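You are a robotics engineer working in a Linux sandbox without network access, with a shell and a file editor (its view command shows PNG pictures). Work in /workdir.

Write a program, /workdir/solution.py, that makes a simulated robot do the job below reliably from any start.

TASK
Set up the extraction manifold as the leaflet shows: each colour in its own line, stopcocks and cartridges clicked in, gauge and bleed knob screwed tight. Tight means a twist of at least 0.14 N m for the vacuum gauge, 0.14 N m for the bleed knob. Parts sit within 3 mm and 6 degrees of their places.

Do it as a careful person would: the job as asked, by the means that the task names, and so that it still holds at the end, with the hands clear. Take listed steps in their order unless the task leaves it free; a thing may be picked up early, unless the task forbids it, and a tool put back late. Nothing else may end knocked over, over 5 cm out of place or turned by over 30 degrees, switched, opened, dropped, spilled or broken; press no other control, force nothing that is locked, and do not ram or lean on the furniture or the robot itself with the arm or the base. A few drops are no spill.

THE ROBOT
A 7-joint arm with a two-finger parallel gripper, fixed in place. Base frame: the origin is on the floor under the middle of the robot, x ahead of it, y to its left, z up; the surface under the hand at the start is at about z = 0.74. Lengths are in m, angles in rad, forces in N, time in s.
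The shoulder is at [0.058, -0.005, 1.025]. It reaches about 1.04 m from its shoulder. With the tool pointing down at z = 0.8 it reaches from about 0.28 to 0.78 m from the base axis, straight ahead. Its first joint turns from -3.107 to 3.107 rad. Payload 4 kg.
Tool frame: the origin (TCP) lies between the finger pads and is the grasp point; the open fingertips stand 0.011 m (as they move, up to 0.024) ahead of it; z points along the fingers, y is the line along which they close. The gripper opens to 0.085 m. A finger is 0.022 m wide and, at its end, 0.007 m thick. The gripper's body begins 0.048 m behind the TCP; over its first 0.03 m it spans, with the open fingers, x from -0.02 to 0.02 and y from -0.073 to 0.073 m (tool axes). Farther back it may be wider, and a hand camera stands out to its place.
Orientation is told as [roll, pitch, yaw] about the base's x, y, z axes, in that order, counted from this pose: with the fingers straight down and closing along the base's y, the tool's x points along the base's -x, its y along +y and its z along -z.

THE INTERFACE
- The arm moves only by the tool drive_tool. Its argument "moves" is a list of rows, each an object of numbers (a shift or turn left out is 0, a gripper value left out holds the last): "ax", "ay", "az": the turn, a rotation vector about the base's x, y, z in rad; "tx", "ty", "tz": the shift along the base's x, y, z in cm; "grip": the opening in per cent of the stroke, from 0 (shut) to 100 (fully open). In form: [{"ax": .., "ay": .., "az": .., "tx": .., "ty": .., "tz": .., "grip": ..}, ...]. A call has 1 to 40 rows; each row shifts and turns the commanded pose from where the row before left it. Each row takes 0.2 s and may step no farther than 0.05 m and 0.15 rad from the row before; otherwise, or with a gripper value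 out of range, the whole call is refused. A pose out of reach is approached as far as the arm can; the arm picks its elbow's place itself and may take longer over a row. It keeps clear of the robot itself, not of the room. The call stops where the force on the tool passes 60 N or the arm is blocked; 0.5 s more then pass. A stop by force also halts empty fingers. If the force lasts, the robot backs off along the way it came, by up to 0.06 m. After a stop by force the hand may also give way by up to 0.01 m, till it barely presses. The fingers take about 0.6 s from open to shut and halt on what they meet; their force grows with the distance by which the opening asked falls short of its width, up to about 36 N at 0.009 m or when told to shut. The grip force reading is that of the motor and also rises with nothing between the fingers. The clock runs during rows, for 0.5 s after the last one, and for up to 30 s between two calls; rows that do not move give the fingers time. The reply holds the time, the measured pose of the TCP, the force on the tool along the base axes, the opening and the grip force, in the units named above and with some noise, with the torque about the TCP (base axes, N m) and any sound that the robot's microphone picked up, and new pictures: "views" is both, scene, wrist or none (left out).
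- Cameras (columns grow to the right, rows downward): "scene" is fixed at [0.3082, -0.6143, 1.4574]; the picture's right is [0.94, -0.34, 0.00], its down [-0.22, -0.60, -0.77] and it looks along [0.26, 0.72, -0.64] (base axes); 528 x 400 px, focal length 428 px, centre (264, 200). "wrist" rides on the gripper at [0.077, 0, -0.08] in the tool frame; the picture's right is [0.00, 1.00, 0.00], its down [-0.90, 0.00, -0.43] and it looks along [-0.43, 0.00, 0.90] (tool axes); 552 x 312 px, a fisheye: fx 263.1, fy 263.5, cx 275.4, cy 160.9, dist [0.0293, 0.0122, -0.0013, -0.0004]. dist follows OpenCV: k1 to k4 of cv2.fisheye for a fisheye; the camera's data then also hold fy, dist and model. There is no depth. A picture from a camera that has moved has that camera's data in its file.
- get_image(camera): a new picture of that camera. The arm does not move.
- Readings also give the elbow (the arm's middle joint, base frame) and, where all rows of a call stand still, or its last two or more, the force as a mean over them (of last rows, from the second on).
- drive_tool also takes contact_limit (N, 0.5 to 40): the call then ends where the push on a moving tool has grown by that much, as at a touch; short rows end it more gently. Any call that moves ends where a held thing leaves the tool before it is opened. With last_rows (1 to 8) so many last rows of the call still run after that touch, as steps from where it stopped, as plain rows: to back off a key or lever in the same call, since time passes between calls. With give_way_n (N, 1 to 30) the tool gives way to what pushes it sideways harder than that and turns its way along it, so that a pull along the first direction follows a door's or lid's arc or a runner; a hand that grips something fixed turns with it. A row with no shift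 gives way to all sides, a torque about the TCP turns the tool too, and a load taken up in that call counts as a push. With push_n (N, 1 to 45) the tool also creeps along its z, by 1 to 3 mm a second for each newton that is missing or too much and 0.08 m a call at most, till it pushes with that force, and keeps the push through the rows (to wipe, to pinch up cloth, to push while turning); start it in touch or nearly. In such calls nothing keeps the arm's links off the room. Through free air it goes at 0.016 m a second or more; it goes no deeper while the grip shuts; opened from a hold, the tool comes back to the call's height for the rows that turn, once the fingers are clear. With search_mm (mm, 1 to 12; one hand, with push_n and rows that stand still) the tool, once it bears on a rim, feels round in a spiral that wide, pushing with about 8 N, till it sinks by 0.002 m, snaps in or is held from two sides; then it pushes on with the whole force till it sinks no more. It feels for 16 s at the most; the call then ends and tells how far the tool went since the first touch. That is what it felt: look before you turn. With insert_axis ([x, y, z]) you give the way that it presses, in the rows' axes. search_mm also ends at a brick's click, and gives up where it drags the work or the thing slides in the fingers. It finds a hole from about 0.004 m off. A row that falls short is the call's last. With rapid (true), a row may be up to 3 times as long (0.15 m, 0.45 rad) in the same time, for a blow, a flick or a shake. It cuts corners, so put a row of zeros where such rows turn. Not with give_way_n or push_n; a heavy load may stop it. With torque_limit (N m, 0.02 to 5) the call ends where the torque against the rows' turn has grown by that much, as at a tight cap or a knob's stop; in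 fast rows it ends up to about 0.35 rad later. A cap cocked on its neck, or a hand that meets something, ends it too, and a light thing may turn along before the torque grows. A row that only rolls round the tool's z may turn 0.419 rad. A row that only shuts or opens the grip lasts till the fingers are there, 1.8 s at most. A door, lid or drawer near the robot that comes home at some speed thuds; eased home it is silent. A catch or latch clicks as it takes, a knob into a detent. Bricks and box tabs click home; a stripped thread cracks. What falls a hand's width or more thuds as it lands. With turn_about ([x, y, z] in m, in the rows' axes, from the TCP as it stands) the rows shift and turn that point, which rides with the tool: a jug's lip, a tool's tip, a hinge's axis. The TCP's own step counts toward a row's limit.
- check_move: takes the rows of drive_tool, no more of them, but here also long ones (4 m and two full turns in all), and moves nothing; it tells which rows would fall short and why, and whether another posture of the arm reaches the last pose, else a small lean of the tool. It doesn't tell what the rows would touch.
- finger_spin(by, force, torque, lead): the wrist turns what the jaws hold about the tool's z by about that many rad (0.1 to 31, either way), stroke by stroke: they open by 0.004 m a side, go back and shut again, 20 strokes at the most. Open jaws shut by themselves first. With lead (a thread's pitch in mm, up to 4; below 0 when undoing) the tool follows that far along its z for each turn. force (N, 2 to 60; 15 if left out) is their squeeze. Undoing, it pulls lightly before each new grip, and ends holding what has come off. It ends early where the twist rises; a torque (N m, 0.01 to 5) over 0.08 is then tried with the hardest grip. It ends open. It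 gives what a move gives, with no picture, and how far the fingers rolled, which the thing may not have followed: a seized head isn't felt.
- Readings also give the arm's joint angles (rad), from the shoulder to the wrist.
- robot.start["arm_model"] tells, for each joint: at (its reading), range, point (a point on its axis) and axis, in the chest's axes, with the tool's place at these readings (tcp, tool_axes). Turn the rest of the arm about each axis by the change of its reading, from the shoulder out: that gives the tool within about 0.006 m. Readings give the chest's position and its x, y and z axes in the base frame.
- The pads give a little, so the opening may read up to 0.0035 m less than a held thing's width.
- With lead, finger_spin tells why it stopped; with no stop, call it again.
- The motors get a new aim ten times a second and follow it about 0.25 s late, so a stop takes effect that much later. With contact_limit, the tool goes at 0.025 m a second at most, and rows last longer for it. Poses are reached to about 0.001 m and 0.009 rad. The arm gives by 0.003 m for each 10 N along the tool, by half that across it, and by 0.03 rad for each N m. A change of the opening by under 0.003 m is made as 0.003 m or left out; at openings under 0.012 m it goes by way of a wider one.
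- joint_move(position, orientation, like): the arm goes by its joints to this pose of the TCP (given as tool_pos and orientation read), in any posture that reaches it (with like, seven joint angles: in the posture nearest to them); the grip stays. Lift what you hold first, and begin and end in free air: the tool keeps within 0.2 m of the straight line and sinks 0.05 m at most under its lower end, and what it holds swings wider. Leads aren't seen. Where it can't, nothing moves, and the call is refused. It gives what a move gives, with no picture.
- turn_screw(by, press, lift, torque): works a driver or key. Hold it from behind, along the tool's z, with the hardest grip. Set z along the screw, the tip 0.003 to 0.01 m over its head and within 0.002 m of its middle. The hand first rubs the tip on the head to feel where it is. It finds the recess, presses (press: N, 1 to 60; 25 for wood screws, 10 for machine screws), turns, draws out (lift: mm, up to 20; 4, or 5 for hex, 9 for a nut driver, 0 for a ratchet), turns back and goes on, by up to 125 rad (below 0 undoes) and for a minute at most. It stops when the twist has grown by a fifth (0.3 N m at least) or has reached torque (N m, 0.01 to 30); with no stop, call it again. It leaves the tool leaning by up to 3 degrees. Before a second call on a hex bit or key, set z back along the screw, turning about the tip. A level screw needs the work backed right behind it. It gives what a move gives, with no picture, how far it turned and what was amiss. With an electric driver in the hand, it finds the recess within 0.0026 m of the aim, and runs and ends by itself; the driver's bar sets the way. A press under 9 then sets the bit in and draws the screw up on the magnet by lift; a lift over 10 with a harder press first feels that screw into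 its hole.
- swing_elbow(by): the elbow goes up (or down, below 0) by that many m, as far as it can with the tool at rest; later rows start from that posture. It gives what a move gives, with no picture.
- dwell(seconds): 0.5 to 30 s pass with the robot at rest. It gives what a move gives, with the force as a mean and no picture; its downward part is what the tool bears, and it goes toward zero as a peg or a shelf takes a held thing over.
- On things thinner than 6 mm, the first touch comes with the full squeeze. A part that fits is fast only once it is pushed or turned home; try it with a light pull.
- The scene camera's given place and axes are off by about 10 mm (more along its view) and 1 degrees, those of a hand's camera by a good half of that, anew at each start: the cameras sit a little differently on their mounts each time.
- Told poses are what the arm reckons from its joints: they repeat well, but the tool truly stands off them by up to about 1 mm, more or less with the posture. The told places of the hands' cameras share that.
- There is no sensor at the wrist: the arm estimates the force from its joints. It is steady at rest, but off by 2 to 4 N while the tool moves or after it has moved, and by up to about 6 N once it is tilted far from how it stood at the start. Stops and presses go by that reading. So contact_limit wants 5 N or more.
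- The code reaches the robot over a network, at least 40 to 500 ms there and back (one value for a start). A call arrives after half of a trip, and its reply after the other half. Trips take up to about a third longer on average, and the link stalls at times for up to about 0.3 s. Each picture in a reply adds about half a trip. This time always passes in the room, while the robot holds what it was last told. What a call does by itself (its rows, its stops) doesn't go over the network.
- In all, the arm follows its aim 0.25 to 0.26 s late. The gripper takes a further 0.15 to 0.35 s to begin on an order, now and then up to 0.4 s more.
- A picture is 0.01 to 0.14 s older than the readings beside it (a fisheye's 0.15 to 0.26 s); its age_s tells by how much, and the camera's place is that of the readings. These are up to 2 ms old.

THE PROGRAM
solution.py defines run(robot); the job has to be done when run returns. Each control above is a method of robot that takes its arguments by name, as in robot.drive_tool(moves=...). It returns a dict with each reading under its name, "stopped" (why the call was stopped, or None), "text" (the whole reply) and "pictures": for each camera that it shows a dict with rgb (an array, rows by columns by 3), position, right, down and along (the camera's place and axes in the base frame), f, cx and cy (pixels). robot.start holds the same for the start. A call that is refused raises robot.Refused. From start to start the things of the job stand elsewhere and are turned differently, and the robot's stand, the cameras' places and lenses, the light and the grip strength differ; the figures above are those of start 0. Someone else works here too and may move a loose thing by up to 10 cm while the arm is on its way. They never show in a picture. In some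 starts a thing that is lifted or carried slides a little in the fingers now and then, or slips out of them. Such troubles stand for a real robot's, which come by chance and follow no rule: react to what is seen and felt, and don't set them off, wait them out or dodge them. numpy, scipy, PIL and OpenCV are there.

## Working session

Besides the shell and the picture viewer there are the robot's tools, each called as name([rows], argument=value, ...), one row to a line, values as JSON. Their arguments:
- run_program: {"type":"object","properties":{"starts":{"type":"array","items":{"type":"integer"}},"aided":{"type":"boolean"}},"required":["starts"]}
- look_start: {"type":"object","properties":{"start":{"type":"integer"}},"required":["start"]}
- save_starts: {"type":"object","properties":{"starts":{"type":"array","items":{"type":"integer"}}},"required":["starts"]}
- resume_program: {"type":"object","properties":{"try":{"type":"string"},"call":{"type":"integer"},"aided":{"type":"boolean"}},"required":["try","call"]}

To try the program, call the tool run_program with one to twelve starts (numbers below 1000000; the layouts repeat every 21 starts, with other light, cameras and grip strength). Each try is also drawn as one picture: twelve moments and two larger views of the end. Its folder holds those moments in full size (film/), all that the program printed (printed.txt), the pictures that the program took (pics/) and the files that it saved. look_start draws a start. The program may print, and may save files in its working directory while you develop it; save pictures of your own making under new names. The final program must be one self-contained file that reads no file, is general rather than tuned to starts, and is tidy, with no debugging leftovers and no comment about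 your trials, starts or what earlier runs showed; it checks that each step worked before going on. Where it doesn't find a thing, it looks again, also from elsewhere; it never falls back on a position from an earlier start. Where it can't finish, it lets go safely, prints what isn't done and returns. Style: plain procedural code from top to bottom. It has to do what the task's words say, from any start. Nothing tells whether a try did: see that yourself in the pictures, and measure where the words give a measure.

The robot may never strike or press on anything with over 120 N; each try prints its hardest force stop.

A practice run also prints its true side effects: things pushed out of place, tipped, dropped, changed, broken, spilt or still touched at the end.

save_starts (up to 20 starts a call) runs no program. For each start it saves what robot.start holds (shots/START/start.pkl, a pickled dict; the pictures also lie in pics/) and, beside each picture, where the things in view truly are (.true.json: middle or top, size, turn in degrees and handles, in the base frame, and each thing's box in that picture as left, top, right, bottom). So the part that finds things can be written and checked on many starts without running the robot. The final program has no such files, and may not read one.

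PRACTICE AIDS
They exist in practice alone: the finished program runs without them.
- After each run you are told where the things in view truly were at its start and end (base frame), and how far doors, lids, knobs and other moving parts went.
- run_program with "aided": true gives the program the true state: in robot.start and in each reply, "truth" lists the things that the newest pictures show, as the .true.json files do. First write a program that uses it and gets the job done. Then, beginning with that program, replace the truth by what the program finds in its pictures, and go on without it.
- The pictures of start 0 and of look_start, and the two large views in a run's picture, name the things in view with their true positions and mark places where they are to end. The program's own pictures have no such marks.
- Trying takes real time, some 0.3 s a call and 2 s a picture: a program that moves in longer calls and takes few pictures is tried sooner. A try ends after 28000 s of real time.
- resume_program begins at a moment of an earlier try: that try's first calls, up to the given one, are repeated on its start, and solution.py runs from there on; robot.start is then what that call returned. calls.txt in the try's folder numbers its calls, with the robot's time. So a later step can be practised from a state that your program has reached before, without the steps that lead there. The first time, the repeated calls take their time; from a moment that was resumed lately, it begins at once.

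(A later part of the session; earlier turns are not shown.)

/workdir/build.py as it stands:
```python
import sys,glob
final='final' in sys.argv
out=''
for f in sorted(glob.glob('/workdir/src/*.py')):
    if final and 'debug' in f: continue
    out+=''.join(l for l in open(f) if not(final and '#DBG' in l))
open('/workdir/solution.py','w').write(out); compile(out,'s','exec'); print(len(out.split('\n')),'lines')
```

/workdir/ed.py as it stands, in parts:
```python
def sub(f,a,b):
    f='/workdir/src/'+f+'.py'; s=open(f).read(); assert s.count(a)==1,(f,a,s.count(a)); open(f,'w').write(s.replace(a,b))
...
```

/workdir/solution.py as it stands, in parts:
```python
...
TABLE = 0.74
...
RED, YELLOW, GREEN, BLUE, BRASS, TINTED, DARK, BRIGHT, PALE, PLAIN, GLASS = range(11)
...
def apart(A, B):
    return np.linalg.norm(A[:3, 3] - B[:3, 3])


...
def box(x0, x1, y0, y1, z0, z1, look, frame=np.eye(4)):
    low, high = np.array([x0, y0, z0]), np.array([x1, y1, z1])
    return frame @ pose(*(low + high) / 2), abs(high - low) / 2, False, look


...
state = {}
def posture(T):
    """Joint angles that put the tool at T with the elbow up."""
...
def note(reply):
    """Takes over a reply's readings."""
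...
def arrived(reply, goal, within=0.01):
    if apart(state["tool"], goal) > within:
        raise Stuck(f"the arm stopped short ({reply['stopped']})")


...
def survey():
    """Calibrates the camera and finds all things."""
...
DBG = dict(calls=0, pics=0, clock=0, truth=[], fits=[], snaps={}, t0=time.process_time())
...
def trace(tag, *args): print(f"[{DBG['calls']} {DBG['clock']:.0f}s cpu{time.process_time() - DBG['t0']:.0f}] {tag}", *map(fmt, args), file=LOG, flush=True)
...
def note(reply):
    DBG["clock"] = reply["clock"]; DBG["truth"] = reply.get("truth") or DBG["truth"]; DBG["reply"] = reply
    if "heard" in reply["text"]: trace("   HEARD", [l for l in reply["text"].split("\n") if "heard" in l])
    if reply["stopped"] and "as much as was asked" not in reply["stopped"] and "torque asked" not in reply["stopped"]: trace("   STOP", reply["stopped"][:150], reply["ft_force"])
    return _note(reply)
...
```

```bash
cd /workdir && sed -n 331,610p src/f_job.py
```

```text
    """
    things, point = state["things"], middle_of("stopcock", seat_of(name))
    for _ in range(3):
        expected = yaw_of(things[name])
        behind = expected - np.pi / 2 - np.arctan2(point[1], point[0])
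        pictures, turn = [look_at(point, 0.15, behind + side, -0.1) for side in (1.1, -1.1)], 0
        recheck(("lid",), pictures[1], point)
        for turns in (np.arange(-np.pi, np.pi, 0.1), np.arange(-0.15, 0.151, 0.015)):
            turn += turns[sum(handle_contrast(picture, name, turn + turns) for picture in pictures).argmax()]
        things[name] = seat_of(name) @ pose(yaw=turn)
        trace_fit("handle", name, things[name], 1, pictures, seat_of(name))  #DBG
        if abs(wrap(yaw_of(things[name]) - expected)) < 0.35:
            break
    return wrap(turn)


def click_stopcock(name):
    """Turns a stopcock that stands loose in its port till its handle faces the front, and clicks it in.

    It is held by two of its hub's eight flats, as it would roll in any other grip.
    """
    part, shape = PARTS["stopcock"], obstacles(name)

    def above(yaw):
        return seat_of(name) @ pose(z=part.level, yaw=yaw) @ DOWN @ pose(z=-fingertip(part.width))

    def sweep(yaw):
        return posture(above(yaw))[6] - posture(above(yaw + turn))[6]

    for attempt in range(6):
        turn = handle_turn(name)
        _, flat = best_of([(ease(above(yaw)) + ease(above(yaw + turn)) - 0.2 * abs(sweep(yaw)), yaw) for yaw in FLATS],
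                          lambda yaw: crowding(above(yaw + turn), part.width + 0.011, shape))
        if flat is None:
            raise Stuck("there is no room to turn it")
        jaws(part.width + 0.011)
        travel(raised(above(flat + turn), 0.025))
        arrived(move(above(flat + turn), step=0.005, contact_limit=8), above(flat + turn), 0.003)
        jaws(0)
        state.update(held=name, hold=inverse(state["tool"]) @ state["things"][name])
        move(*[above(flat + turn + share * sweep(flat)) for share in (0.25, 0.5, 0.75) if abs(turn) > 0.5], above(flat))
        if abs(turn) < 0.06 + 0.02 * attempt and clicks():
            state["held"], state["things"][name] = None, raised(seat_of(name), -0.001)
            return
        let_go()
    raise Stuck("it doesn't click in")


def screw_tight(name):
    """Screws the held part down till the twist is well over what is asked. Takes it off again if that fails."""
    state["held"], rolled, thread = None, 0, (PARTS[name[0]].height - 0.0805) / 0.00125 * 2 * np.pi
    while rolled < 2 * thread:
        reply = call("finger_spin", by=12, force=20, torque=0.2, lead=1.25)
        trace_reply("spin", reply)  #DBG
        rolled += max(abs(reply["fingers rolled"]), 1)
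        if "rose to the torque" in (reply["stopped"] or ""):
            if rolled > 0.6 * thread:
                state["things"][name] = raised(seat_of(name), 0.0805 - PARTS[name[0]].height)
                return
            break
    for _ in range(4):
        reply = call("finger_spin", by=-15, force=20, lead=-1.25)
        trace_reply("undo", reply)  #DBG
        if state["gap"] < PARTS[name[0]].width + 0.003:
            state["held"] = name
            state["on"].pop(name)
            put_down(state["origin"])
            break
    raise Stuck("its thread doesn't take")


def sits(name):
    """Whether a look shows a loose part in its place. What it shows is kept."""
    point = middle_of(name[0], seat_of(name))
    for yaw in (np.pi, 2.0, -2.0):
        picture = look_at(point, 0.17 if name[0] in HEIGHT else 0.23, yaw, 0.1)
        recheck((PARTS[name[0]].host,), picture, point)
        home = seat_of(name)
        T, met = fit(shape_of(*name), home, [picture], (0.001, 0.001, 0.001, 0.003, 0.003, 0.02), pose(*point), others(name))
        trace_fit("sits", name, T, share_of(met), [picture], home)  #DBG
        if share_of(met) > SEEN and apart(T, home) < 0.003:
            state["things"][name] = raised(T, home[2, 3] - T[2, 3])
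            return True
    return False


def install(name):
    """Brings a part to its place and makes it fast; starts over where that goes wrong.

    A click or the twist tells that a part is fast. The others get a look.
    """
    kind, reason = name[0], "there is no hold from which to set it in"
    for attempt in range(9):
        try:
            if attempt and choose_grip(name) is None:
                make_room(name)
            if kind not in HEIGHT:
                locate((PARTS[kind].host,))
            if take(name):
                put_down(spare_place(name, []))
                continue
            set_in(name)
            if kind == "stopcock":
                let_go()
                click_stopcock(name)
            if kind in STUDS:
                screw_tight(name)
            let_go()
            if kind in ("stopcock", "cartridge", *STUDS) or sits(name):
                return
            state["fallen"].add(name)
            raise Stuck("it doesn't sit in its place")
        except Stuck as trouble:
            reason = trouble
            trace("TROUBLE", name, trouble)  #DBG
            unload()
            if kind not in STUDS:
                state["on"].pop(name, None)
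    raise Stuck(f"{called(name)}: {reason}")


# ---------------------------------------------------------------- bringing the chamber within reach

def beyond_reach(T):
    """How far the studs or ports of a chamber at T lie beyond where the hand works upright."""
    studs, ports = (np.hypot(*apply(T, points).T[:2]).max() for points in
                    ([(x, y, 0) for x, y in STUDS.values()], [(x, 0, 0) for x in LINES]))
    return max(studs - 0.745, ports - 0.72)


def workable(T, ignored):
    """Whether a chamber at T, once built up, would leave the hand room at its studs and at the parts near it."""
    name, things = ("chamber",), state["things"]
    shape = obstacles(name, *ignored)
    if any(crowding(T @ pose(x, y, 0.115, yaw) @ DOWN, 0.06, shape) > 0.3 for x, y in STUDS.values() for yaw in TURNS[::3]):
        return False

    def roomy(part, shape, most):
        return any(ease(way.tool, 0.06) > -np.inf and crowding(way.tool, way.width + 0.011, shape) < most
                   for way in grips(part[0], things[part]))

    for part in [part for part in things if part[0] in PARTS and part not in ignored]:
        top = {"stopcock": 0.16, "cartridge": 0.22, "cup": 0.255}.get(part[0], 0.12)
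        built = placed(joined([shape_of(*name), solids([box(-.112, .112, -.048, .048, .101, .12, PLAIN), box(
            -.087, .087, -.015, .015, .11, top, PLAIN), box(.14, .18, -.05, .052, .08, .11, PLAIN)])]), T)
        if distances(built, things[part][None, :3, 3], 0.13)[0] < 0.12:
            shape = obstacles(name, part, *ignored)
            if any(not roomy(part, joined([shape, built]), most) and roomy(part, shape, most) for most in (0.6, 1)):
                return False
    return True


def footprint():
    """Points just over the table under all of the chamber, in its frame."""
    return outside_of(("chamber",))[::3] * [1, 1, 0, 0] + [0, 0, 0.01, 0]


def slide_path(ignored):
    """The shortest way over the table to a place where the chamber is easy to work on; None if there is none."""
    name = ("chamber",)
    start, shape, body, foot = state["things"][name], obstacles(name, *ignored), outside_of(name)[::3], footprint()
    standing = picked(shape, shape[0][:, 2, 3] > TABLE)
    least = min(clearance(body, start, standing) - 0.002, 0.008)

    def place(cell):
        return pose(0.02 * cell[0], 0.02 * cell[1]) @ start @ pose(yaw=0.12 * cell[2])

    queue, seen = [(0, [(0, 0, 0)])], set()
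    while queue:
        cost, cells = heapq.heappop(queue)
        if cells[-1] in seen or max(map(abs, cells[-1])) > 14:
            continue
        seen.add(cells[-1])
        T = place(cells[-1])
        room = clearance(body, T, standing) if beyond_reach(T) < beyond_reach(start) + 0.03 else -1
        if room < least:
            continue
        if beyond_reach(T) < -0.015 and clearance(foot, T, standing) > 0.015 and workable(T, ignored):
            return [place(cell) for cell in cells]
        for step in itertools.product((-1, 0, 1), repeat=3):
            cell = tuple(a + b for a, b in zip(cells[-1], step))
            if cell not in seen:
                heapq.heappush(queue, (cost + np.linalg.norm(step) * (1 + 0.02 / max(room, 0.004)), cells + [cell]))
    return None


def make_way(path):
    """Puts aside the loose part that is most in the chamber's way."""
    swept = np.concatenate([apply(T, footprint()[:, :3]) for T in path[1:] or path])
    name, _ = nearest(movable_parts(), swept)
    trace("make way", name, len(path), path[-1][:2, 3], yaw_of(path[-1]))  #DBG
    take(name)
    put_down(spare_place(name, [placed(solids([box(-0.125, 0.19, -0.065, 0.08, 0, 0.11, PLAIN)]), T) for T in path]))


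def wall_grip(path):
    """The hold on one of the chamber's long walls that can follow the path farthest, and that much of the path."""
    shape, options = obstacles(("chamber",)), []
    for x, side, yaw, lean in itertools.product((0.02, -0.02, -0.05), (-1, 1), (0, np.pi), (0, 0.2, 0.4)):
        hold = pose(x, side * 0.0405, 0.082, yaw, lean) @ DOWN @ pose(z=-fingertip(0.008))
        way = list(itertools.takewhile(lambda T: ease(T @ hold, 0.05) > -np.inf and crowding(T @ hold, 0.028, shape) < 1, path))
        if len(way) > 1:
            options.append((len(way) / 3 + min(ease(T @ hold, 0.05) for T in way) + 5 * x, hold, way))
    if not options:
        raise Stuck("there is no room to take hold of it")
    return max(options, key=lambda option: option[0])[1:]


def slide(hold, path):
    """Slides the empty chamber along the path, with the hand bearing some of its weight."""
    name = ("chamber",)
    trace("slide", len(path), path[0][:2, 3], yaw_of(path[0]), path[-1][:2, 3], yaw_of(path[-1]), hold[:3, 3])  #DBG
    jaws(0.028)
    travel(raised(path[0] @ hold, 0.045))
    if share_of(recheck(name, photograph(), path[0][:3, 3])) < 0.2:
        raise Stuck("it isn't where it was")
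    arrived(move(path[0] @ hold, step=0.005, contact_limit=8), path[0] @ hold, 0.003)
    jaws(0)
    if 0.005 < state["gap"] < 0.012:
        reply = move(*[raised(T @ hold, 0.005) for T in path], path[-1] @ hold, step=0.005, contact_limit=25)
        trace_reply("slid", reply)  #DBG
        moved = state["tool"] @ inverse(hold)
        state["things"][name] = pose(*moved[:2, 3], TABLE, yaw_of(moved))
    let_go()


def bring_chamber():
    """Slides the chamber to a better place if it stands too far out or shuts a part in."""
    name, reason = ("chamber",), "it doesn't come within reach"
    for _ in range(8):
        try:
            locate(name)
            if beyond_reach(state["things"][name]) < 0 and workable(state["things"][name], []):
                return
            path = slide_path([])
            if path is not None:
                slide(*wall_grip(path))
                continue
            path = slide_path(movable_parts())
            if path is None:
                break
            make_way(path)
        except Stuck as trouble:
            reason = trouble
            trace("TROUBLE", name, trouble)  #DBG
            unload()
    if beyond_reach(state["things"][name]) > 0.03:
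        raise Stuck(f"chamber: {reason}")


# ---------------------------------------------------------------- the job

def run(robot):
    state.update(robot=robot, things={}, on={}, fallen=set(), held=None, mount=np.eye(4),
                 room=[box(0.2, 1.2, -1, 1, 0.6, TABLE - 0.008, PLAIN)])
    note(robot.start)
    steps = [("carrier",)] + [("tube", line) for line in range(4)] + [("lid",), ("bleed knob",), ("gauge",)]
    steps += [(kind, line) for kind in ("stopcock", "cartridge", "cup") for line in range(4)]
    try:
        survey()
        trace_step([("chamber",)])  #DBG
        bring_chamber()
        while steps:
            trace_step(steps)  #DBG
            install(steps[0])
            steps.pop(0)
        steps = [("cup", line) for line in range(4) if not sits(("cup", line))]
        while steps:
            state["on"].pop(steps[0])
            install(steps[0])
            steps.pop(0)
        print("The manifold is set up.")
    except (Stuck, robot.Refused) as trouble:
        print(f"Stopped at: {trouble}. Not done: {', '.join(map(called, steps))}.")
        unload()
```

```bash
cd /workdir && cat src/e_things.py src/z_debug.py
```

```text
# ---------------------------------------------------------------- knowing where things are

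SEEN = 0.26     # the share of its edges that a thing shows at least


def family(name):
    """A thing and all that stands in or on it."""
    return [name] + [kin for part, host in state["on"].items() if host == name for kin in family(part)]


def figure(name):
    """The shape of a thing's family, in the thing's own frame."""
    back = inverse(state["things"][name])
    return joined([placed(shape_of(*kin), back @ state["things"][kin]) for kin in family(name)])


def shift(name, T):
    change = T @ inverse(state["things"][name])
    for kin in family(name):
        state["things"][kin] = change @ state["things"][kin]


def confirmed(name, pictures):
    """Whether the pictures show the thing near its known pose, which is then corrected."""
    T, share = recognise(name[0], shape_of(*name), state["things"][name], pictures, others(name), name in state["fallen"])
    trace_fit("confirm", name, T, share, pictures)  #DBG
    if share > SEEN:
        shift(name, T)
    return share > SEEN


def overview():
    """Pictures of all the table."""
    rows = (0.40, 0.57, 0.74)
    return [overhead(x, state["end"] - 0.17 - 0.23 * column) for column in range(4) for x in rows[::(-1) ** column]]


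def seek(name, pictures, low, high, rejected=()):
    """Takes the likeliest place in an area for the thing's, and gives the share of its edges that show there."""
    known = name in state["things"]
    T, share = find(name[0], figure(name) if known else shape_of(*name), pictures, np.maximum(low, state["area"][0]),
                    np.minimum(high, state["area"][1]), others(*family(name)) + list(rejected), name in state["fallen"])
    trace_fit("seek", name, T, share, pictures)  #DBG
    if T is None:
        raise Stuck(f"the {called(name)} can't be seen")
    if known:
        shift(name, T)
    state["things"][name] = T
    return share


def as_shown(name, picture, point):
    """A thing's pose, corrected a little about a point by one picture, and which of its edge points were met."""
    spreads = (0.0005, 0.0005, 0.0004, 0, 0, 0.002)
    return fit(shape_of(*name), state["things"][name], [picture], spreads, pose(*point), others(name))


def recheck(name, picture, point):
    """Takes over where a picture shows a thing, if it does so clearly. Gives which edge points were met."""
    T, met = as_shown(name, picture, point)
    if len(met) > 50: trace_fit("recheck", name, T, share_of(met), [picture])  #DBG
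    if len(met) > 50 and share_of(met) > 0.38:
        shift(name, raised(T, state["things"][name][2, 3] - T[2, 3]))
    return met


def close_looks(name):
    """Two pictures of a thing's known place, from different sides."""
    point = middle_of(name[0], state["things"][name])
    if name[0] in HEIGHT:
        return [look_at(point, 0.17, yaw, 0.1) for yaw in (2.3, -2.3)]
    across = yaw_of(state["things"][name]) - np.arctan2(point[1], point[0])
    return [look_at(point, 0.23, across + side, 0) for side in (np.pi / 2, -np.pi / 2)]


def locate(name):
    """Makes sure of a thing's pose by two close looks, which it gives.

    If the thing is gone, it is sought nearby and then all over the table, leaving out what was mistaken for it.
    """
    base, rejected = name, []
    while base in state["on"]:
        base = state["on"][base]
    for attempt in range(7):
        pictures = close_looks(name)
        if confirmed(name, pictures[1:]) and confirmed(name, pictures):
            return pictures
        x, y, _ = middle_of(base[0], state["things"][base])
        if attempt == 0:
            wide = [look_at(np.array([x, y, TABLE]), 0.36, yaw, 0.3) for yaw in (-1.9, np.pi, 1.9)]
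            seek(base, wide, (x - 0.2, y - 0.2), (x + 0.2, y + 0.2))
        elif attempt < 6:
            wide = overview() if attempt in (1, 4) else wide
            rejected = [] if attempt == 5 else rejected + [solids([cylinder(0.015, TABLE, TABLE + 0.04, PLAIN, x, y)])]
            seek(base, wide, *state["area"], rejected)
    raise Stuck(f"the {called(name)} can't be found")


def explore():
    """Finds the table's ends and gives pictures of all of it. A shelf stands beyond its left end."""
    pictures = []
    for y in (-0.1, 0.1, 0.3, 0.5):
        pictures.append(overhead(0.45, y))
        end = state["end"] = table_edge(pictures, (0.36, -0.3), (0.6, 0.8), 1, 1)
        if end is not None:
            break
    else:
        raise Stuck("the table's end can't be seen")
    state["room"].append(box(0, 1.2, end + 0.02, end + 0.5, 0, 2, PLAIN))
    pictures = overview()
    front = table_edge(pictures, (0.1, -0.3), (0.5, 0.2), 0, -1)
    if front is None:
        raise Stuck("the table's front can't be seen")
    state["room"].append(box(front + 0.68, front + 1, -1, 1, 0, 2, PLAIN))
    state["area"] = np.array([[front + 0.025, end - 1.1], [front + 0.66, end - 0.02]])
    trace("table", front, end)  #DBG
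    return pictures


def calibrate(pictures, close):
    """Learns from pictures of the lid how the camera sits on its mount."""
    lid = state["things"]["lid",]
    state["mount"], share = calibrated(close + best_views(pictures, lid[:3, 3], 4 if close else 7), shape_of("lid"), lid)
    for picture in pictures + close:
        picture["pose"] = picture["told"] @ state["mount"]
    trace("mount", unscrew(state["mount"]) * 1000, share)  #DBG
    return share


def sort_rack():
    """Tells which colour stands in which place of the rack."""
    name, things = ("full rack",), state["things"]
    pictures = locate(name)
    rack = things["rack",] = things.pop(name)
    for kind, row in ROWS.items():
        shares = [[share_of(settle(kind, shape_of(kind, line), rack @ pose(x, row, 0.004), pictures, [])[1]) for x in SLOTS]
                  for line in range(4)]
        order = max(itertools.permutations(range(4)), key=lambda order: np.array(shares)[range(4), order].sum())
        trace(kind, order, np.round(shares, 2).tolist())  #DBG
        for line, slot in enumerate(order):
            things[kind, line], state["on"][kind, line] = rack @ pose(SLOTS[slot], row, 0.004), ("rack",)


def survey():
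    """Calibrates the camera and finds all things."""
    large = [("lid",), ("carrier",), ("chamber",), ("leaflet",), ("apparatus",), ("full rack",), ("holder",)]
    pictures = explore()
    for _ in range(3):
        state["things"] = {}
        seek(("lid",), pictures, *state["area"])
        calibrate(pictures, [])
        for name in large:
            seek(name, pictures, *state["area"])
        close = locate(("lid",))
        point = middle_of("lid", state["things"]["lid",])
        close += [look_at(point, 0.18, yaw, lean) for yaw, lean in ((0.55, 0), (2.3, 0), (np.pi, 0.6), (-2.3, 0), (-0.55, 0))]
        if calibrate(pictures, close) > 0.5:
            break
        pictures = overview()
    else:
        raise Stuck("the camera can't be calibrated")
    for name in large:
        confirmed(name, pictures)
    small = [("stopcock", line) for line in range(4)] + [("gauge",), ("bleed knob",)] + [("cup", line) for line in range(4)]
    for name in [name for name in small if seek(name, pictures + close, *state["area"]) < 0.4]:
        locate(name)
    sort_rack()


# ---- development only
import pickle, time, traceback, base64
np.set_printoptions(precision=2, suppress=True, linewidth=200)
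DBG = dict(calls=0, pics=0, clock=0, truth=[], fits=[], snaps={}, t0=time.process_time())
LOG = open("log.txt", "w")
def fmt(a): return f"{a:.3f}" if isinstance(a, (float, np.floating)) else str(a)
def short(name): return name[0] + (str(name[1]) if len(name) > 1 else "")
def trace(tag, *args): print(f"[{DBG['calls']} {DBG['clock']:.0f}s cpu{time.process_time() - DBG['t0']:.0f}] {tag}", *map(fmt, args), file=LOG, flush=True)
_note = note
def note(reply):
    DBG["clock"] = reply["clock"]; DBG["truth"] = reply.get("truth") or DBG["truth"]; DBG["reply"] = reply
    if "heard" in reply["text"]: trace("   HEARD", [l for l in reply["text"].split("\n") if "heard" in l])
    if reply["stopped"] and "as much as was asked" not in reply["stopped"] and "torque asked" not in reply["stopped"]: trace("   STOP", reply["stopped"][:150], reply["ft_force"])
    return _note(reply)
def call(control, **arguments):
    reply = getattr(state["robot"], control)(**arguments)
    DBG["calls"] += 1
    return note(reply)
def trace_picture(p):
    DBG["pics"] += 1; p["id"] = DBG["pics"]; p["gap"] = state["gap"]; p["truth"] = DBG["reply"].get("truth", [])
def trace_route(routes):
    m = max(r[0] for r in routes)
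    if m < 0: trace("   ROUTE margin", m)
TN = {"chamber": "vacuum chamber", "carrier": "carrier", "lid": "lid", "tube": "collection", "cartridge": "cartridge", "stopcock": "stopcock", "cup": "cup"}
def truth_error(name, T, truth):
    mid = apply(T, {"chamber": [.0315, .01, .054], "stopcock": [0, -.0035, .0175], "carrier": [0, 0, .043], "lid": [0, 0, .0205]}.get(name[0], [0, 0, HEIGHT.get(name[0], 0) / 2]))
    c = [t for t in truth if TN.get(name[0], "?") in t["name"]]
    if not c: return ""
    t = min(c, key=lambda t: np.linalg.norm(mid - t["centre"]))
    if np.linalg.norm(mid - t["centre"]) > .025: return "T:none"
    s = "T:" + ",".join("%.1f" % v for v in (mid - t["centre"]) * 1000)
    if name[0] in ("chamber", "carrier", "lid", "stopcock"):
        s += " %.1fdeg" % np.degrees(wrap((yaw_of(T) if stands(T) else heading_of(T) + np.pi / 2) - np.radians(t["yaw"])))
    return s + (" tilt%d" % t["tilt"] if t["tilt"] else "")
def trace_fit(tag, name, T, share, pictures, ref=None):
    ref = state["things"].get(name) if ref is None else ref
    if T is None: return trace("  " + tag, short(name), "none")
    d = "" if ref is None else "d " + ",".join("%.1f" % v for v in (T[:3, 3] - ref[:3, 3]) * 1000) + " r " + ",".join("%.1f" % v for v in np.degrees(unscrew(T @ inverse(ref))[3:]))
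    ps = best_views(pictures, middle_of(name[0], T), 3) or pictures
    if tag == "seek": d += " at %.3f %.3f %.3f %d%s" % (*T[:3, 3], np.degrees(heading_of(T)), "" if stands(T) else " lying")
    trace("  " + tag, "#%d" % len(DBG["fits"]), short(name), "%.2f" % share, d, truth_error(name, T, ps[0]["truth"]) if ps else "")
    DBG["fits"].append(dict(tag=tag, name=name, T=T, share=share, ref=ref, things=dict(state["things"]), truth=ps[0]["truth"] if ps else [], pics=[(p["id"], p["gap"], p["pose"], p["tool"]) for p in ps]))
def trace_grasp(name, way): trace("  grasp", short(name), "gap %.4f" % state["gap"], "force", DBG["reply"]["grip_force"], "off", (state["tool"][:3, 3] - way.tool[:3, 3]) * 1000)
def trace_seat(name, left, reply): trace("  seat", short(name), "left %.1f" % (left * 1000), "F", reply["ft_force"], "touch" if reply["stopped"] else "free")
def trace_reply(tag, r): trace("  " + tag, r["tool_pos"], r["ft_force"], r["finger_gap"], r.get("fingers rolled", ""), (r["stopped"] or "")[:60])
def trace_step(steps):
    trace("STEP", short(steps[0]))
    DBG["snaps"][DBG["calls"]] = pickle.dumps((list(steps), {k: v for k, v in state.items() if k != "robot"}))
_run = run
_print = print
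def print(*a, **k):
    if "file" in k: return _print(*a, **k)
    trace("SAID", *a); _print(str(a[0])[:110])
def run(robot):
    try: _run(robot)
    except Exception: trace("CRASH", traceback.format_exc()); print(traceback.format_exc()[-300:])
    finally:
        pickle.dump(dict(fits=DBG["fits"], snaps=DBG["snaps"]), open("debug.pkl", "wb")); trace("END pics", DBG["pics"])
```

```bash
cd /workdir && cat src/b_vision.py src/c_search.py
```

```text
# ---------------------------------------------------------------- pictures

def develop(raw, tool, gap):
    """A hand camera's picture as layers (each colour, any colour, lightness) with its pose."""
    rgb = raw["rgb"].astype(np.float32) / 255
    sample = rgb[10:200:3, 40:-40:3].reshape(-1, 3)
    sample = sample[(sample.min(1) > 0.15) & (sample.max(1) < 0.95)]
    gain = np.ones(3, np.float32)
    for tolerance in (0.3, 0.12, 0.06):
        shown = sample * gain
        grey = sample[np.ptp(shown, axis=1) < tolerance * shown.max(1)]
        if len(grey) > 50:
            gain = np.median(grey.max(1)[:, None] / grey, axis=0)
    rgb = cv2.GaussianBlur(np.minimum(rgb * gain, 1), (0, 0), 0.6)
    hue, saturation, value = cv2.split(cv2.cvtColor(rgb, cv2.COLOR_RGB2HSV))
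    layers = [saturation * value * np.clip(2 - 2 * abs((hue - middle + 180) % 360 - 180) / width, 0, 1)
              for middle, width in HUES]
    u, _, vt = np.linalg.svd(np.array([raw["right"], raw["down"], raw["along"]], float).T)
    told = pose(*raw["position"])
    told[:3, :3] = u @ vt
    return {"layers": np.array(layers + [saturation * value, rgb.mean(2)], np.float32), "told": told, "pose": told, "tool": tool,
            "fingers": placed(fingers(gap), tool), "dist": raw["dist"],
            "focal": np.array([raw["f"], raw["fy"]]), "centre": np.array([raw["cx"], raw["cy"]])}


def project(picture, points):
    q = apply(inverse(picture["pose"]), points)
    radius = np.hypot(q[..., 0], q[..., 1]) + 1e-9
    angle = np.arctan2(radius, q[..., 2])
    a2, (k1, k2, k3, k4) = np.minimum(angle * angle, 2), picture["dist"]
    bent = angle * (1 + a2 * (k1 + a2 * (k2 + a2 * (k3 + a2 * k4))))
    return picture["centre"] + picture["focal"] * q[..., :2] * (bent / radius)[..., None]


def framed(picture, pixels, border=4):
    height, width = picture["layers"].shape[1:]
    u, v = pixels[..., 0], pixels[..., 1]
    return ((u > border) & (u < width - border) & (v > border) & (v < height - border)
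            & (np.hypot(u - width / 2, v - height / 2) < 0.52 * width))


def in_front(shape, eye, points):
    """The opaque pieces that might hide some of the points, and the first piece in any case."""
    middle = points.mean(0)
    way, offsets = middle - eye, shape[0][:, :3, 3] - eye
    aside = offsets - np.clip(offsets @ way / (way @ way), 0, 1)[:, None] * way
    near = np.linalg.norm(aside, axis=1) < np.linalg.norm(shape[1], axis=1) + np.linalg.norm(points - middle, axis=1).max()
    near[0] = True
    return picked(shape, near & (shape[3] != GLASS))


def measure(picture, shape, reach, blockers):
    """Looks for the shape's edges within reach (pixels).

    Gives their points, their offsets in pixels, the offsets' change with the points, and
    whether an edge was found.
    """
    eye = picture["pose"][:3, 3]
    points, across, looks = edges(shape, eye)
    if not len(points):
        return points, np.zeros(0), points, np.zeros(0, bool)
    pixels = project(picture, points)
    normal = project(picture, points + across) - pixels
    length = np.linalg.norm(normal, axis=1)[:, None]
    normal /= length
    free = framed(picture, pixels)
    blockers = in_front(joined([picture["fingers"]] + blockers), eye, points)
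    for side in (-1.5, 1.5):
        free &= cast(blockers, eye, points + side * across / length)[1] > 1
    points, looks, pixels, normal = points[free], looks[free], pixels[free], normal[free]
    if not len(points):
        return points, np.zeros(0), points, np.zeros(0, bool)
    steps, each = np.arange(-reach - 2.5, reach + 2.51, 0.5), np.arange(len(points))
    where = (pixels[:, None] + steps[:, None] * normal[:, None]).astype(np.float32)
    profiles = np.array([cv2.remap(layer, where, None, cv2.INTER_LINEAR, borderMode=cv2.BORDER_REPLICATE)
                         for layer in picture["layers"]])
    own, light, steps = profiles[np.minimum(looks, DARK), each], profiles[DARK], steps[4:-4]
    drop, darkening = own[:, 3:-5] - own[:, 5:-3], light[:, 3:-5] - light[:, 5:-3]
    purity = np.maximum(own - 0.01, 0) / (light + 0.1)
    shaded = -0.6 * darkening * np.clip((purity[:, :-8] - purity[:, 8:]) / 0.06, 0, 1)
    drop[looks < BRASS] = np.maximum(drop, shaded)[looks < BRASS]
    drop[looks == DARK] *= -1
    drop[looks == PALE] = np.maximum(drop, -0.25 * drop)[looks == PALE]
    drop[looks == BRASS] = np.maximum(drop, np.maximum(0.6 * darkening, -0.3 * darkening))[looks == BRASS]
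    peaks = (drop[:, 1:-1] >= drop[:, :-2]) & (drop[:, 1:-1] >= drop[:, 2:])
    best = (peaks * drop[:, 1:-1] / (1 + (steps[1:-1] / reach) ** 2)).argmax(1) + 1
    before, peak, after = (drop[each, best + k] for k in (-1, 0, 1))
    offsets = steps[best] + 0.25 * np.clip((after - before) / (2 * peak - before - after + 1e-6), -1, 1)
    found = peaks[each, best - 1] & (peak > 0.025)
    slopes = np.stack([((project(picture, points + 1e-4 * axis) - pixels) * normal).sum(1) / 1e-4
                       for axis in np.eye(3)], 1)
    return points, offsets, slopes, found


def equations(sighting, frame, reach):
    """Weighted rows that tell the sighting's offsets from a small screw in the frame, and the weights."""
    points, offsets, slopes, found = sighting
    slopes = slopes @ frame[:3, :3]
    rows = np.c_[slopes, np.cross(apply(inverse(frame), points), slopes)]
    weight = found * np.sqrt(min(1, 40 / max(found.sum(), 1))) / max(0.4, reach / 4)
    return rows * weight[:, None], offsets * weight, weight


def solve(rows, offsets, spreads, so_far):
    """The step that explains most of the offsets, keeping the sum of steps within its spreads."""
    trust, step = np.ones(len(offsets)), np.zeros(len(spreads))
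    scale = 1.5 * np.median(abs(offsets[offsets != 0])) if offsets.any() else 1
    for shrink in (1, 0.8, 0.6, 0.5):
        trust = 1 / (1 + ((offsets - rows @ step) / max(scale * shrink * 2, 0.3)) ** 2)
        scaled = rows * spreads
        step = spreads * np.linalg.solve(scaled.T @ (scaled * trust[:, None]) + np.eye(len(spreads)),
                                         scaled.T @ (trust * offsets) - so_far / np.maximum(spreads, 1e-9))
    return step


def fit(shape, T, pictures, spreads, frame, blockers):
    """Moves the shape from T onto its edges in the pictures.

    The spreads tell how far it may shift along and turn about the axes of the frame. Besides, all
    edges may show a little too far out or in, and each of several pictures may be a little off.
    Gives the pose and, for each edge point, whether it was met.
    """
    spreads = np.r_[spreads, 0.3, [0.0006 * (len(pictures) > 1)] * 3 * len(pictures)]
    total, start = np.zeros(len(spreads)), inverse(frame) @ T
    pixel = min(apart(picture["pose"], frame) / picture["focal"][0] for picture in pictures)
    for reach in np.clip(np.round(np.array([0.007, 0.005, 0.003, 0.0015, 0]) / pixel), 1.5, 12):
        parts = []
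        for i, picture in enumerate(pictures):
            own = slice(7 + 3 * i, 10 + 3 * i)
            here = frame @ pose(*total[own])
            sighting = measure(picture, placed(shape, here @ screw(total[:6]) @ start), reach, blockers)
            by_thing, offsets, weights = equations(sighting, here @ pose(*total[:3]), reach)
            rows = np.zeros((len(offsets), len(total)))
            rows[:, :6], rows[:, 6], rows[:, own] = by_thing, weights, by_thing[:, :3]
            parts.append((rows, offsets, sighting[3] & (abs(sighting[1]) < 0.9)))
        rows, offsets, met = joined(parts)
        if len(offsets) < 8:
            return T, np.zeros(0, bool)
        total[6] = 0
        total = total + solve(rows, offsets, spreads, total)
    return frame @ screw(total[:6]) @ start, met


def share_of(met, doubt=12):
    """The share of edge points that were met, counted lower where there are few."""
    return met.sum() / (len(met) + doubt)


# ---------------------------------------------------------------- searching

CELL = 0.0025


def worth(picture, blockers):
    """How much each pixel counts: nothing on the fingers and blockers, little near them."""
    height, width = picture["layers"].shape[1:]
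    mask = framed(picture, np.stack(np.meshgrid(np.arange(width), np.arange(height)), -1)).astype(np.uint8)
    for shape in [picture["fingers"]] + blockers:
        for piece in zip(*picked(shape, shape[3] != GLASS)):
            pixels = project(picture, surface(*piece[:3], max(piece[1].max() / 2, 0.005)))
            if framed(picture, pixels).any():
                cv2.fillConvexPoly(mask, cv2.convexHull(pixels.round().astype(np.int32)), 0)
    return np.clip((cv2.distanceTransform(mask, cv2.DIST_L2, 3) - 2) / 4, 0, 1)


def plan_of(pictures, low, high, blockers=()):
    """Readies the pictures to be seen from above, over the area from low to high."""
    xs, ys = (a + CELL * np.arange(4 * np.ceil((b - a) / CELL / 4)) for a, b in zip(low, high))
    return {"grid": np.stack(np.meshgrid(xs, ys, indexing="ij"), -1),
            "views": [(picture, worth(picture, list(blockers))) for picture in pictures]}


def slices(plan, level, layer):
    """Each picture's layer on the plan's cells at a height, with where it is valid and its weight."""
    size = plan["grid"].shape[1::-1]
    rough = cv2.resize(plan["grid"], None, fx=0.25, fy=0.25, interpolation=cv2.INTER_AREA)
    rough = np.dstack([rough, np.full(rough.shape[:2], level)])
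    for picture, valid in plan["views"]:
        pixels = cv2.resize(project(picture, rough).astype(np.float32), size)
        valid = cv2.remap(valid, pixels, None, cv2.INTER_LINEAR)
        near = cv2.resize(np.linalg.norm(rough - picture["pose"][:3, 3], axis=2).astype(np.float32) ** -4, size)
        yield cv2.remap(picture["layers"][layer], pixels, None, cv2.INTER_LINEAR), valid, valid * near


def evidence(plan, level, look, radius):
    """Up to 1 for each cell: whether a spot of this look and radius shows there, at that height."""
    if (level, look, radius) not in plan:
        total, weights = 0, 5.0
        for values, valid, weight in slices(plan, level, min(look, DARK)):
            both = np.dstack([values * valid, valid + 1e-4])
            inner = cv2.GaussianBlur(both, (0, 0), 0.55 * radius / CELL)
            outer = cv2.blur(both, (2 * round(2.2 * radius / CELL) + 1,) * 2)
            rise = (inner[..., 0] / inner[..., 1] - outer[..., 0] / outer[..., 1]) * (-1 if look == DARK else 1)
            total, weights = total + weight * rise / (abs(rise) + 0.05), weights + weight
        plan[level, look, radius] = np.tanh(2 * total / weights)
    return plan[level, look, radius]


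def spots(shape):
    """The shape as spots seen from above: on coloured and pale pieces, and inside bright and dark rims.

    Each has a place, a look, a radius and a weight.
    """
    coloured, pale = [], []
    for frame, half, _, look in zip(*picked(shape, (shape[3] <= TINTED) | (shape[3] == PALE))):
        extent = abs(frame[:3, :3]) @ half
        long = extent[:2].argmax()
        radius, count = extent[1 - long], max(1, round(extent[long] / extent[1 - long] / 1.5))
        for step in ((np.arange(count) + 0.5) / count * 2 - 1) * extent[long]:
            if 0.0015 < radius < 0.02:
                spot = frame[:3, 3] + step * np.eye(3)[long], min(look, BRIGHT), max(radius, 0.003)
                (pale if look == PALE else coloured).append(spot)
    points, across, looks = edges(shape, (TABLE + 0.8) * UP)
    radius = max(0.003, np.ptp(points, axis=0).max() / 40)
    inside = points - 0.4 * radius * across / np.linalg.norm(across, axis=1)[:, None]
    rims = [(point, look, radius) for point, look in zip(inside, looks) if look in (DARK, BRIGHT)]
    groups = (coloured, 2), (pale, min(len(pale) / 3, 1)), (rims[::len(rims) // 24 + 1], min(len(rims) / 12, 1.5))
    return [spot + (weight / len(group),) for group, weight in groups for spot in group]


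def guesses(plan, shape, rests):
    """The poses, with scores, in which the shape's spots agree best with the plan."""
    found = []
    for rest, turns in rests:
        marks = spots(placed(shape, rest))
        for yaw in turns:
            score = 0
            for point, look, radius, weight in marks:
                shown = evidence(plan, round(point[2] / 0.004) * 0.004, look, round(radius, 3))
                x, y, _ = apply(pose(yaw=yaw), point) / CELL
                shown = cv2.warpAffine(shown, np.float32([[1, 0, -y], [0, 1, -x]]), shown.shape[::-1])
                score = score + shown * float(weight / sum(mark[3] for mark in marks))
            for _ in range(max(4, 16 // len(turns))):
                i, j = np.unravel_index(score.argmax(), score.shape)
                found.append((float(score[i, j]), plan["grid"][i, j], pose(*plan["grid"][i, j], yaw=yaw) @ rest))
                cv2.circle(score, (int(j), int(i)), 8, -1, -1)
    kept = []
    for score, place, T in sorted(found, key=lambda guess: -guess[0]):
        rivals = [other for _, there, other in kept if np.linalg.norm(place - there) < 0.015]
        unlike = all(np.trace(other[:3, :3].T @ T[:3, :3]) < 2.5 or abs(other[2, 3] - T[2, 3]) > 0.005 for other in rivals)
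        if len(kept) < 24 and len(rivals) < 4 and unlike and (not kept or score > kept[0][0] - 0.25):
            kept.append((score, place, T))
    return [(score, T) for score, _, T in kept]


def rests_of(kind, fallen):
    """The ways in which a thing may rest at the origin, each with the turns worth trying."""
    def turns(count):
        return np.arange(count) * 2 * np.pi / count

    def lying(height, roll=0.0, pitch=np.pi / 2):
        return pose(z=TABLE + height, pitch=pitch) @ pose(z=-HEIGHT[kind] / 2, yaw=roll), turns(16)

    upright, upturned = (pose(z=TABLE), [0]), (pose(z=TABLE + HEIGHT.get(kind, 0), pitch=np.pi), [0])
    if kind == "stopcock":
        return [lying(0.007, roll) for roll in (0.33, -0.6, -1.57, -2.54, -3.47)] + [(pose(z=TABLE + 0.0125), turns(8))]
    if kind == "cup":
        return [upright, (pose(z=TABLE + 0.006), [0]), lying(0.0142), lying(0.0142, pitch=1.134)] + [upturned] * fallen
    if kind == "gauge":
        return [upright] + [lying(0.0199), lying(0.0166, pitch=0.888), upturned] * fallen
    if kind == "bleed knob":
        return [upright] + [lying(0.0135), lying(0.0128, pitch=1.317), upturned] * fallen
    if kind in ROWS:
        return [lying(0.008)]
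    return [(pose(z=TABLE), np.linspace(-0.1, 0.1, 7) if kind in ("leaflet", "apparatus") else turns(120))]


def stands(T):
    return T[2, 2] > 0.9


def heading_of(T):
    """Where a lying thing's top points, or how a standing thing is turned."""
    return yaw_of(T) if stands(T) else np.arctan2(T[1, 2], T[0, 2])


def middle_of(kind, T):
    return apply(T, [0, 0, HEIGHT.get(kind, 0.04) / 2])


def best_views(pictures, point, count):
    """The nearest pictures that show the point. Those from straight above come later, as tops glare there."""
    def drawback(picture):
        way = picture["pose"][:3, 3] - point
        return np.linalg.norm(way) * (1.3 if way[2] > 0.93 * np.linalg.norm(way) else 1)

    shown = [p for p in pictures if framed(p, project(p, point), 20)
             and cast(p["fingers"], p["pose"][:3, 3], point[None])[1][0] > 1]
    return sorted(shown, key=drawback)[:count]


def settle(kind, shape, T, pictures, blockers):
    """Fits a thing that rests on something: it may shift, turn and roll, but hardly rise or tip."""
    turn = 0 if kind in HEIGHT and kind != "stopcock" else 0.3
    tip = 0.015 if kind in HEIGHT and T[2, 3] > TABLE + 0.002 else 0
    spreads = (0.01, 0.01, tip / 50, tip, tip, turn) if stands(T) else (0.01, 0.01, 0, turn, 0.01, 0.3)
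    frame = pose(*middle_of(kind, T), heading_of(T))
    return fit(shape, T, pictures, spreads, frame, blockers)


def trails(picture, point, colour):
    """Whether the colour at a point runs on far from it, as from a plug along its cable."""
    layer, (u, v) = picture["layers"][colour], project(picture, point).astype(int)
    patches = cv2.connectedComponents((layer >= 0.3 * layer[v - 1:v + 2, u - 1:u + 2].mean()).astype(np.uint8))[1]
    length = np.ptp(np.argwhere(patches == patches[v, u]), axis=0).max() / picture["focal"][0]
    return length * np.linalg.norm(picture["pose"][:3, 3] - point) > 0.06


def likeliest(kind, shape, tried, pictures, blockers):
    """The best of some guesses after each was fitted, and the share of its edges that were met."""
    best = (-1, None, 0)
    for score, T in tried:
        views = best_views(pictures, middle_of(kind, T), 3)
        if views:
            plug = kind == "stopcock" and not stands(T) and np.mean(
                [trails(view, middle_of(kind, T), shape[3].min()) for view in views]) > 0.6
            T, met = settle(kind, shape, T, views, blockers)
            met &= not plug
            best = max(best, (score / 2 + share_of(met, 80), T, share_of(met)), key=lambda entry: entry[0])
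    return best[1:]


def recognise(kind, shape, T, pictures, blockers, fallen):
    """Fits a thing near T.

    One that lies is also tried end for end and in its other ways of lying, one that has fallen in all ways.
    """
    tried, (x, y, _) = [(0, T)], middle_of(kind, T)
    for rest, turns in rests_of(kind, fallen):
        if fallen and kind in HEIGHT:
            tried += [(0, pose(x, y, yaw=turn) @ rest) for turn in turns]
        elif not stands(T) and not stands(rest):
            tried += [(0, pose(x, y, yaw=heading_of(T) + flip) @ rest) for flip in (0, np.pi)]
    return likeliest(kind, shape, tried, pictures, blockers)


def find(kind, shape, pictures, low, high, blockers, fallen):
    """The likeliest pose of a thing in an area, and the share of its edges that show there."""
    tried = guesses(plan_of(pictures, low, high, blockers), shape, rests_of(kind, fallen))
    T, share = likeliest(kind, shape, tried, pictures, blockers)
    return (T, share) if T is None else recognise(kind, shape, T, pictures, blockers, fallen)


def table_edge(pictures, low, high, axis, sense):
    """Where the grey table ends along an axis, if the pictures show that."""
    plan = plan_of(pictures, low, high)
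    tint, light, weight = (sum(values ** power * weight for values, _, weight in slices(plan, TABLE, layer)).sum(1 - axis)
                           for layer, power in ((TINTED, 1), (DARK, 1), (DARK, 0)))
    profile = (tint / (light + 1e-6))[::sense]
    rises = np.array([profile[i:i + 12].min() - np.median(profile[i - 12:i]) for i in range(12, len(profile) - 12)])
    rises[weight[::sense][24:] < 100] = 0
    places = (plan["grid"][:, 0, 0], plan["grid"][0, :, 1])[axis][::sense][12:-12]
    return places[rises.argmax()] if rises.max() > 0.14 else None


def calibrated(pictures, shape, T):
    """The hand camera's error on its mount, from pictures of one thing taken from several sides.

    Also gives the share of the thing's edges that were met.
    """
    spreads = np.r_[[0.008] * 3, [0.015] * 3, 0.02, 0.02, 0, 0, 0, 0.1, [0.0004] * 3 * len(pictures)]
    total = np.zeros(len(spreads))
    for reach in (20, 14, 9, 6, 4, 2.5, 1.5, 1.5):
        parts = []
        for i, picture in enumerate(pictures):
            picture["pose"], own = picture["told"] @ screw(total[:6]), slice(12 + 3 * i, 15 + 3 * i)
            here = pose(*total[own]) @ T @ screw(total[6:12])
            sighting = measure(picture, placed(shape, here), reach, [])
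            by_thing, offsets, _ = equations(sighting, here, reach)
            rows = np.zeros((len(offsets), len(total)))
            rows[:, :6], rows[:, 6:12] = -equations(sighting, picture["pose"], reach)[0], by_thing
            rows[:, own] = equations(sighting, pose(), reach)[0][:, :3]
            parts.append((rows, offsets, sighting[3] & (abs(sighting[1]) < 0.9)))
        rows, offsets, met = joined(parts)
        total = total + solve(rows, offsets, spreads, total)
    return screw(total[:6]), met.mean()
```

```bash
cd /workdir && cat lg.py ed.py exp.py t32.py; ls; ls runs | tail -15
```

```text
# lg.py RUN : summary of the logs;  lg.py RUN_startS FROM TO : lines between calls
import sys,glob,re
def clean(l): return re.sub(r' \d+s cpu\d+\] +',' ',l.rstrip()).lstrip('[')[:170]
if len(sys.argv)>2:
    for l in open(f'/workdir/runs/{sys.argv[1]}/log.txt'):
        m=re.match(r'\[(\d+) ',l)
        if m and int(sys.argv[2])<=int(m[1])<=int(sys.argv[3]) and (len(sys.argv)<5 or re.search(sys.argv[4],l)): print(clean(l))
    sys.exit()
for d in sorted(glob.glob(f'/workdir/runs/{sys.argv[1]}*')):
    print('==',d.split('/')[-1]); out=[]; L=open(d+'/log.txt').read().split('\n'); ref=0
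    for l in L:
        m=re.search(r'(confirm|recheck|hold|sits|seek) #\d+ (\D+?)\d? (\d\.\d\d)',l)
        if 'REFUSED' in l: ref+=1
        elif re.search(r'TROUBLE|STOP|CRASH|SAID|ROUTE|thud|crack|slide',l) or l.strip() and not l.startswith('['): out.append(clean(l))
        elif m and float(m[3])<.36 and m[2]!='apparatus': out.append(clean(l))
        elif re.search(r'grip .*True',l): out.append(clean(l))
        elif 'seat ' in l and (abs(float(re.search(r'left (\S+)',l)[1]))>2.5 and 'cartridge' not in l or 'free' in l): out.append(clean(l))
        elif m and m[1]=='hold' and max(abs(float(v)) for v in re.search(r' d (\S+)',l)[1].split(','))>2.5: out.append(clean(l))
    print('\n'.join(out[:14]+(['... %d more'%(len(out)-14)]+out[-1:] if len(out)>14 else []))); print('refused',ref,L[-2])
def sub(f,a,b):
    f='/workdir/src/'+f+'.py'; s=open(f).read(); assert s.count(a)==1,(f,a,s.count(a)); open(f,'w').write(s.replace(a,b))
def cut(f,a,b,new):
    """replace from the text a up to (not including) the text b"""
    f='/workdir/src/'+f+'.py'; s=open(f).read(); i=s.index(a); j=s.index(b,i+1) if b else len(s); open(f,'w').write(s[:i]+new+s[j:])
# exp.py RUN_startS SNAPCALL file.py : dev library + that snapshot + an experiment's run body (or, with no file, the job from that step on)
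import sys,glob,pickle,base64,subprocess
subprocess.run(['python3','build.py'])
D=pickle.load(open(f'/workdir/runs/{sys.argv[1]}/debug.pkl','rb'))
if len(sys.argv)<3: print({c:pickle.loads(s)[0][0] for c,s in D['snaps'].items()}); sys.exit()
import zlib
s=open('solution.py').read()+f"\nimport zlib\nSNAP={base64.b64encode(zlib.compress(D['snaps'][int(sys.argv[2])]))!r}\n"
s+='''
def _run(robot):
    steps,s=pickle.loads(zlib.decompress(base64.b64decode(SNAP))); state.update(fallen=set()); state.update(s,robot=robot); note(robot.start); DBG["calls"]=%d
    experiment(steps)
'''%int(sys.argv[2])
s+=open(sys.argv[3]).read()
open('solution.py','w').write(s); compile(s,'s','exec')
from plan import *
ims=[]
for a in sys.argv[1:]:
    r,k=a.split(':'); st=snapshot(r,int(k)); n=st[0]; there=state['things'][n]; sh=obstacles(n)
    print(r,n,there[:3,3],np.degrees(heading_of(there)))
    out=[]
    for i,w in enumerate(grips(n[0],there)):
        if ease(w.tool,.06)>-np.inf:
            body=hand(round(w.width+.011,3)); d=distances(sh,apply(w.tool,body[:,:3]))-body[:,3]; j=d.argmin()
            out.append('%d:%.0f%s'%(i,d[j]*1000,np.round(body[j,:3]*1000).astype(int).tolist()))
    print('  ',*out[:30])
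    ims.append(draw([],r))
tile(ims,2)
ba0.py
bench.py
build.py
cam.py
ch12.npy
crop.py
dev.py
e1.py
ed.py
ex.py
exp.py
lg.py
lib0.py
lib1.py
m1.py
m2.py
m3.py
m4.py
m5.py
meas.py
mont.py
mos.py
mount12.npy
par.sh
pics
plan.py
runs
seq.py
shots
solution.py
src
start0
sv.py
t1.py
t10.py
t11.py
t12.py
t13.py
t14.py
t15.py
t16.py
t17.py
t18.py
t19.py
t2.py
t20.py
t21.py
t22.py
t23.py
t24.py
t25.py
t26.py
t27.py
t28.py
t29.py
t3.py
t30.py
t31.py
t32.py
t4.py
t5.py
t6.py
t7.py
t8.py
t9.py
tune.py
v
vf.py
x1.py
x2.py
zoom.py
027_start9
028_start6
029_start6
030_start10
030_start11
030_start13
030_start14
030_start15
030_start16
030_start17
030_start22
030_start5
030_start7
030_start8
030_start9
```

```bash
cd /workdir && ls runs/030_start11; sed -n 36,44p runs/030_start11/calls.txt | cut -c1-700; python3 lg.py 030_start11 25 60; echo; sed -n 432,438p runs/030_start16/calls.txt | cut -c1-600;  python3 lg.py 030_start16 425 445; cat plan.py
```

```text
calls.txt
debug.pkl
film
film.png
log.txt
pics
printed.txt
solution.py
36 97.2 s drive_tool
37 98.2 s drive_tool
38 104.9 s joint_move
39 106.3 s drive_tool
40 107.0 s drive_tool
41 108.3 s drive_tool
42 109.0 s drive_tool
43 110.8 s drive_tool
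28 table 0.247 0.545
28 seek #0 lid 0.75  at 0.375 0.112 0.740 -105 T:2.9,6.8,0.5 -0.9deg
28 mount [ -0.29   0.86   7.46   3.85   9.31 -10.54] 0.899
28 seek #1 lid 0.87 d 2.1,-4.1,0.0 r 0.0,0.0,0.5 at 0.377 0.108 0.740 -105 T:4.9,2.7,0.5 -0.4deg
28 seek #2 carrier 0.91  at 0.423 0.367 0.740 75 T:5.6,2.7,0.0 0.4deg
28 seek #3 chamber 0.80  at 0.585 0.113 0.740 -90 T:6.4,2.2,0.0 -0.0deg
28 seek #4 leaflet 0.80  at 0.724 -0.195 0.740 1
28 seek #5 apparatus 0.44  at 0.605 -0.475 0.740 0
28 seek #6 full rack 0.79  at 0.598 0.352 0.740 -64
28 seek #7 holder 0.93  at 0.575 -0.217 0.740 -87
32 confirm #8 lid 0.87 d -0.1,-1.6,0.0 r 0.0,0.0,0.0 T:4.8,1.1,0.5 -0.4deg
32 confirm #9 lid 0.51 d -0.5,-0.2,0.0 r 0.0,0.0,0.1 T:4.3,0.9,0.5 -0.3deg
41 SAID Stopped at: the arm stopped short (None). Not done: carrier, tube of the red line, tube of the yellow line, tube of the green line, tube of the blue line, lid, bl
43 END pics 19

432 1269.0 s drive_tool
433 1270.2 s drive_tool
434 1271.8 s drive_tool
435 1274.2 s drive_tool
436 1275.4 s drive_tool
437 1278.5 s drive_tool
438 1279.7 s drive_tool
429 recheck #128 stopcock2 0.79 d -0.9,0.2,-0.0 r -0.0,0.0,-0.0 T:-1.1,-0.5,-0.3 0.0deg tilt90
433 grasp stopcock2 gap 0.0112 force 31.000 off [-0.58 -0.08 -0.21]
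435 TROUBLE ('stopcock', 2) the arm stopped short (None)
from dev import *
use('c_search','d_motion','e_things','f_job')
def trace(*a): print(*a)
def snapshot(run,k=0):
    D=pickle.load(open(f'/workdir/runs/{run}/debug.pkl','rb')); c=sorted(D['snaps'])[k] if k<100 else k
    steps,s=pickle.loads(D['snaps'][c]); state.clear(); state.update(fallen=set()); state.update(s); return steps
def px(p): p=np.asarray(p); return np.c_[(0.65-p[...,1])*450,(1.0-p[...,0])*450].round().astype(np.int32)
def draw(extra=(),text=''):
    im=np.full((380,560,3),235,np.uint8); C=[(0,0,220),(0,200,220),(0,160,0),(200,60,0),(30,150,200),(200,0,200),(40,40,40),(255,255,255),(200,200,200),(150,150,150),(190,200,150)]
    for r in (.4,.72,.745): cv2.circle(im,tuple(px([[0,0]])[0].tolist()),int(r*450),(180,180,255))
    ps=sorted([p for s in others() for p in zip(*s)],key=lambda p:p[0][2,3])
    for p in ps: cv2.fillConvexPoly(im,cv2.convexHull(px(surface(*p[:3],.02))),C[p[3]])
    for s,c in extra:
        for p in zip(*s): cv2.polylines(im,[cv2.convexHull(px(surface(*p[:3],.02)))],True,c)
    (a,b)=state['area']; cv2.rectangle(im,tuple(px([a])[0].tolist()),tuple(px([b])[0].tolist()),(0,0,0)); cv2.putText(im,text,(3,14),0,.5,(0,0,0)); return im
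if __name__=='__main__':
    ims=[]
    def take(name):
        way=grips(name[0],state["things"][name])[choose_grip(name)[0]]; state.update(hold=inverse(way.tool)@state["things"][name],origin=state["things"][name],gap=way.width,held=name)
    def put_down(T): state["things"][state["held"]]=T; state["held"]=None
    for r in sys.argv[1:]:
        snapshot(r); t0=time.time(); p=slide_path([])
        while p is None: print('none',time.time()-t0); make_way(); print(time.time()-t0); p=slide_path([])
        h,w=wall_grip(p); print(r,time.time()-t0,beyond_reach(p[0]),len(p),len(w),h[:3,3],h[:3,2])
        ims.append(draw([(placed(picked(shape_of('chamber'),[0,1,2,3,15]),T),(0,160,0)) for T in p[3::4]]+[(placed(shape_of('chamber'),p[-1]),(0,0,255))],r))
    tile(ims,2)
```

```bash
cd /workdir && cat > e1.py <<'E'
from ed import *
sub('d_motion','''    if apart(state["tool"], goal) > within:
''','''    if apart(state["tool"], goal) > within:
        trace("   SHORT", state["tool"][:3, 3] * 100, goal[:3, 3] * 100, goal[:3, 2], state["joints"], posture(goal), repr(reply["text"][:400]))  #DBG
''')
E
python3 e1.py; python3 build.py; cat >> solution.py <<'E'
def _run(robot):
    state.update(robot=robot, things={}, on={}, fallen=set(), held=None, mount=np.eye(4), room=[box(0.2, 1.2, -1, 1, 0.6, TABLE - 0.008, PLAIN)])
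    note(robot.start); survey()
E
```

```text
1758 lines
```

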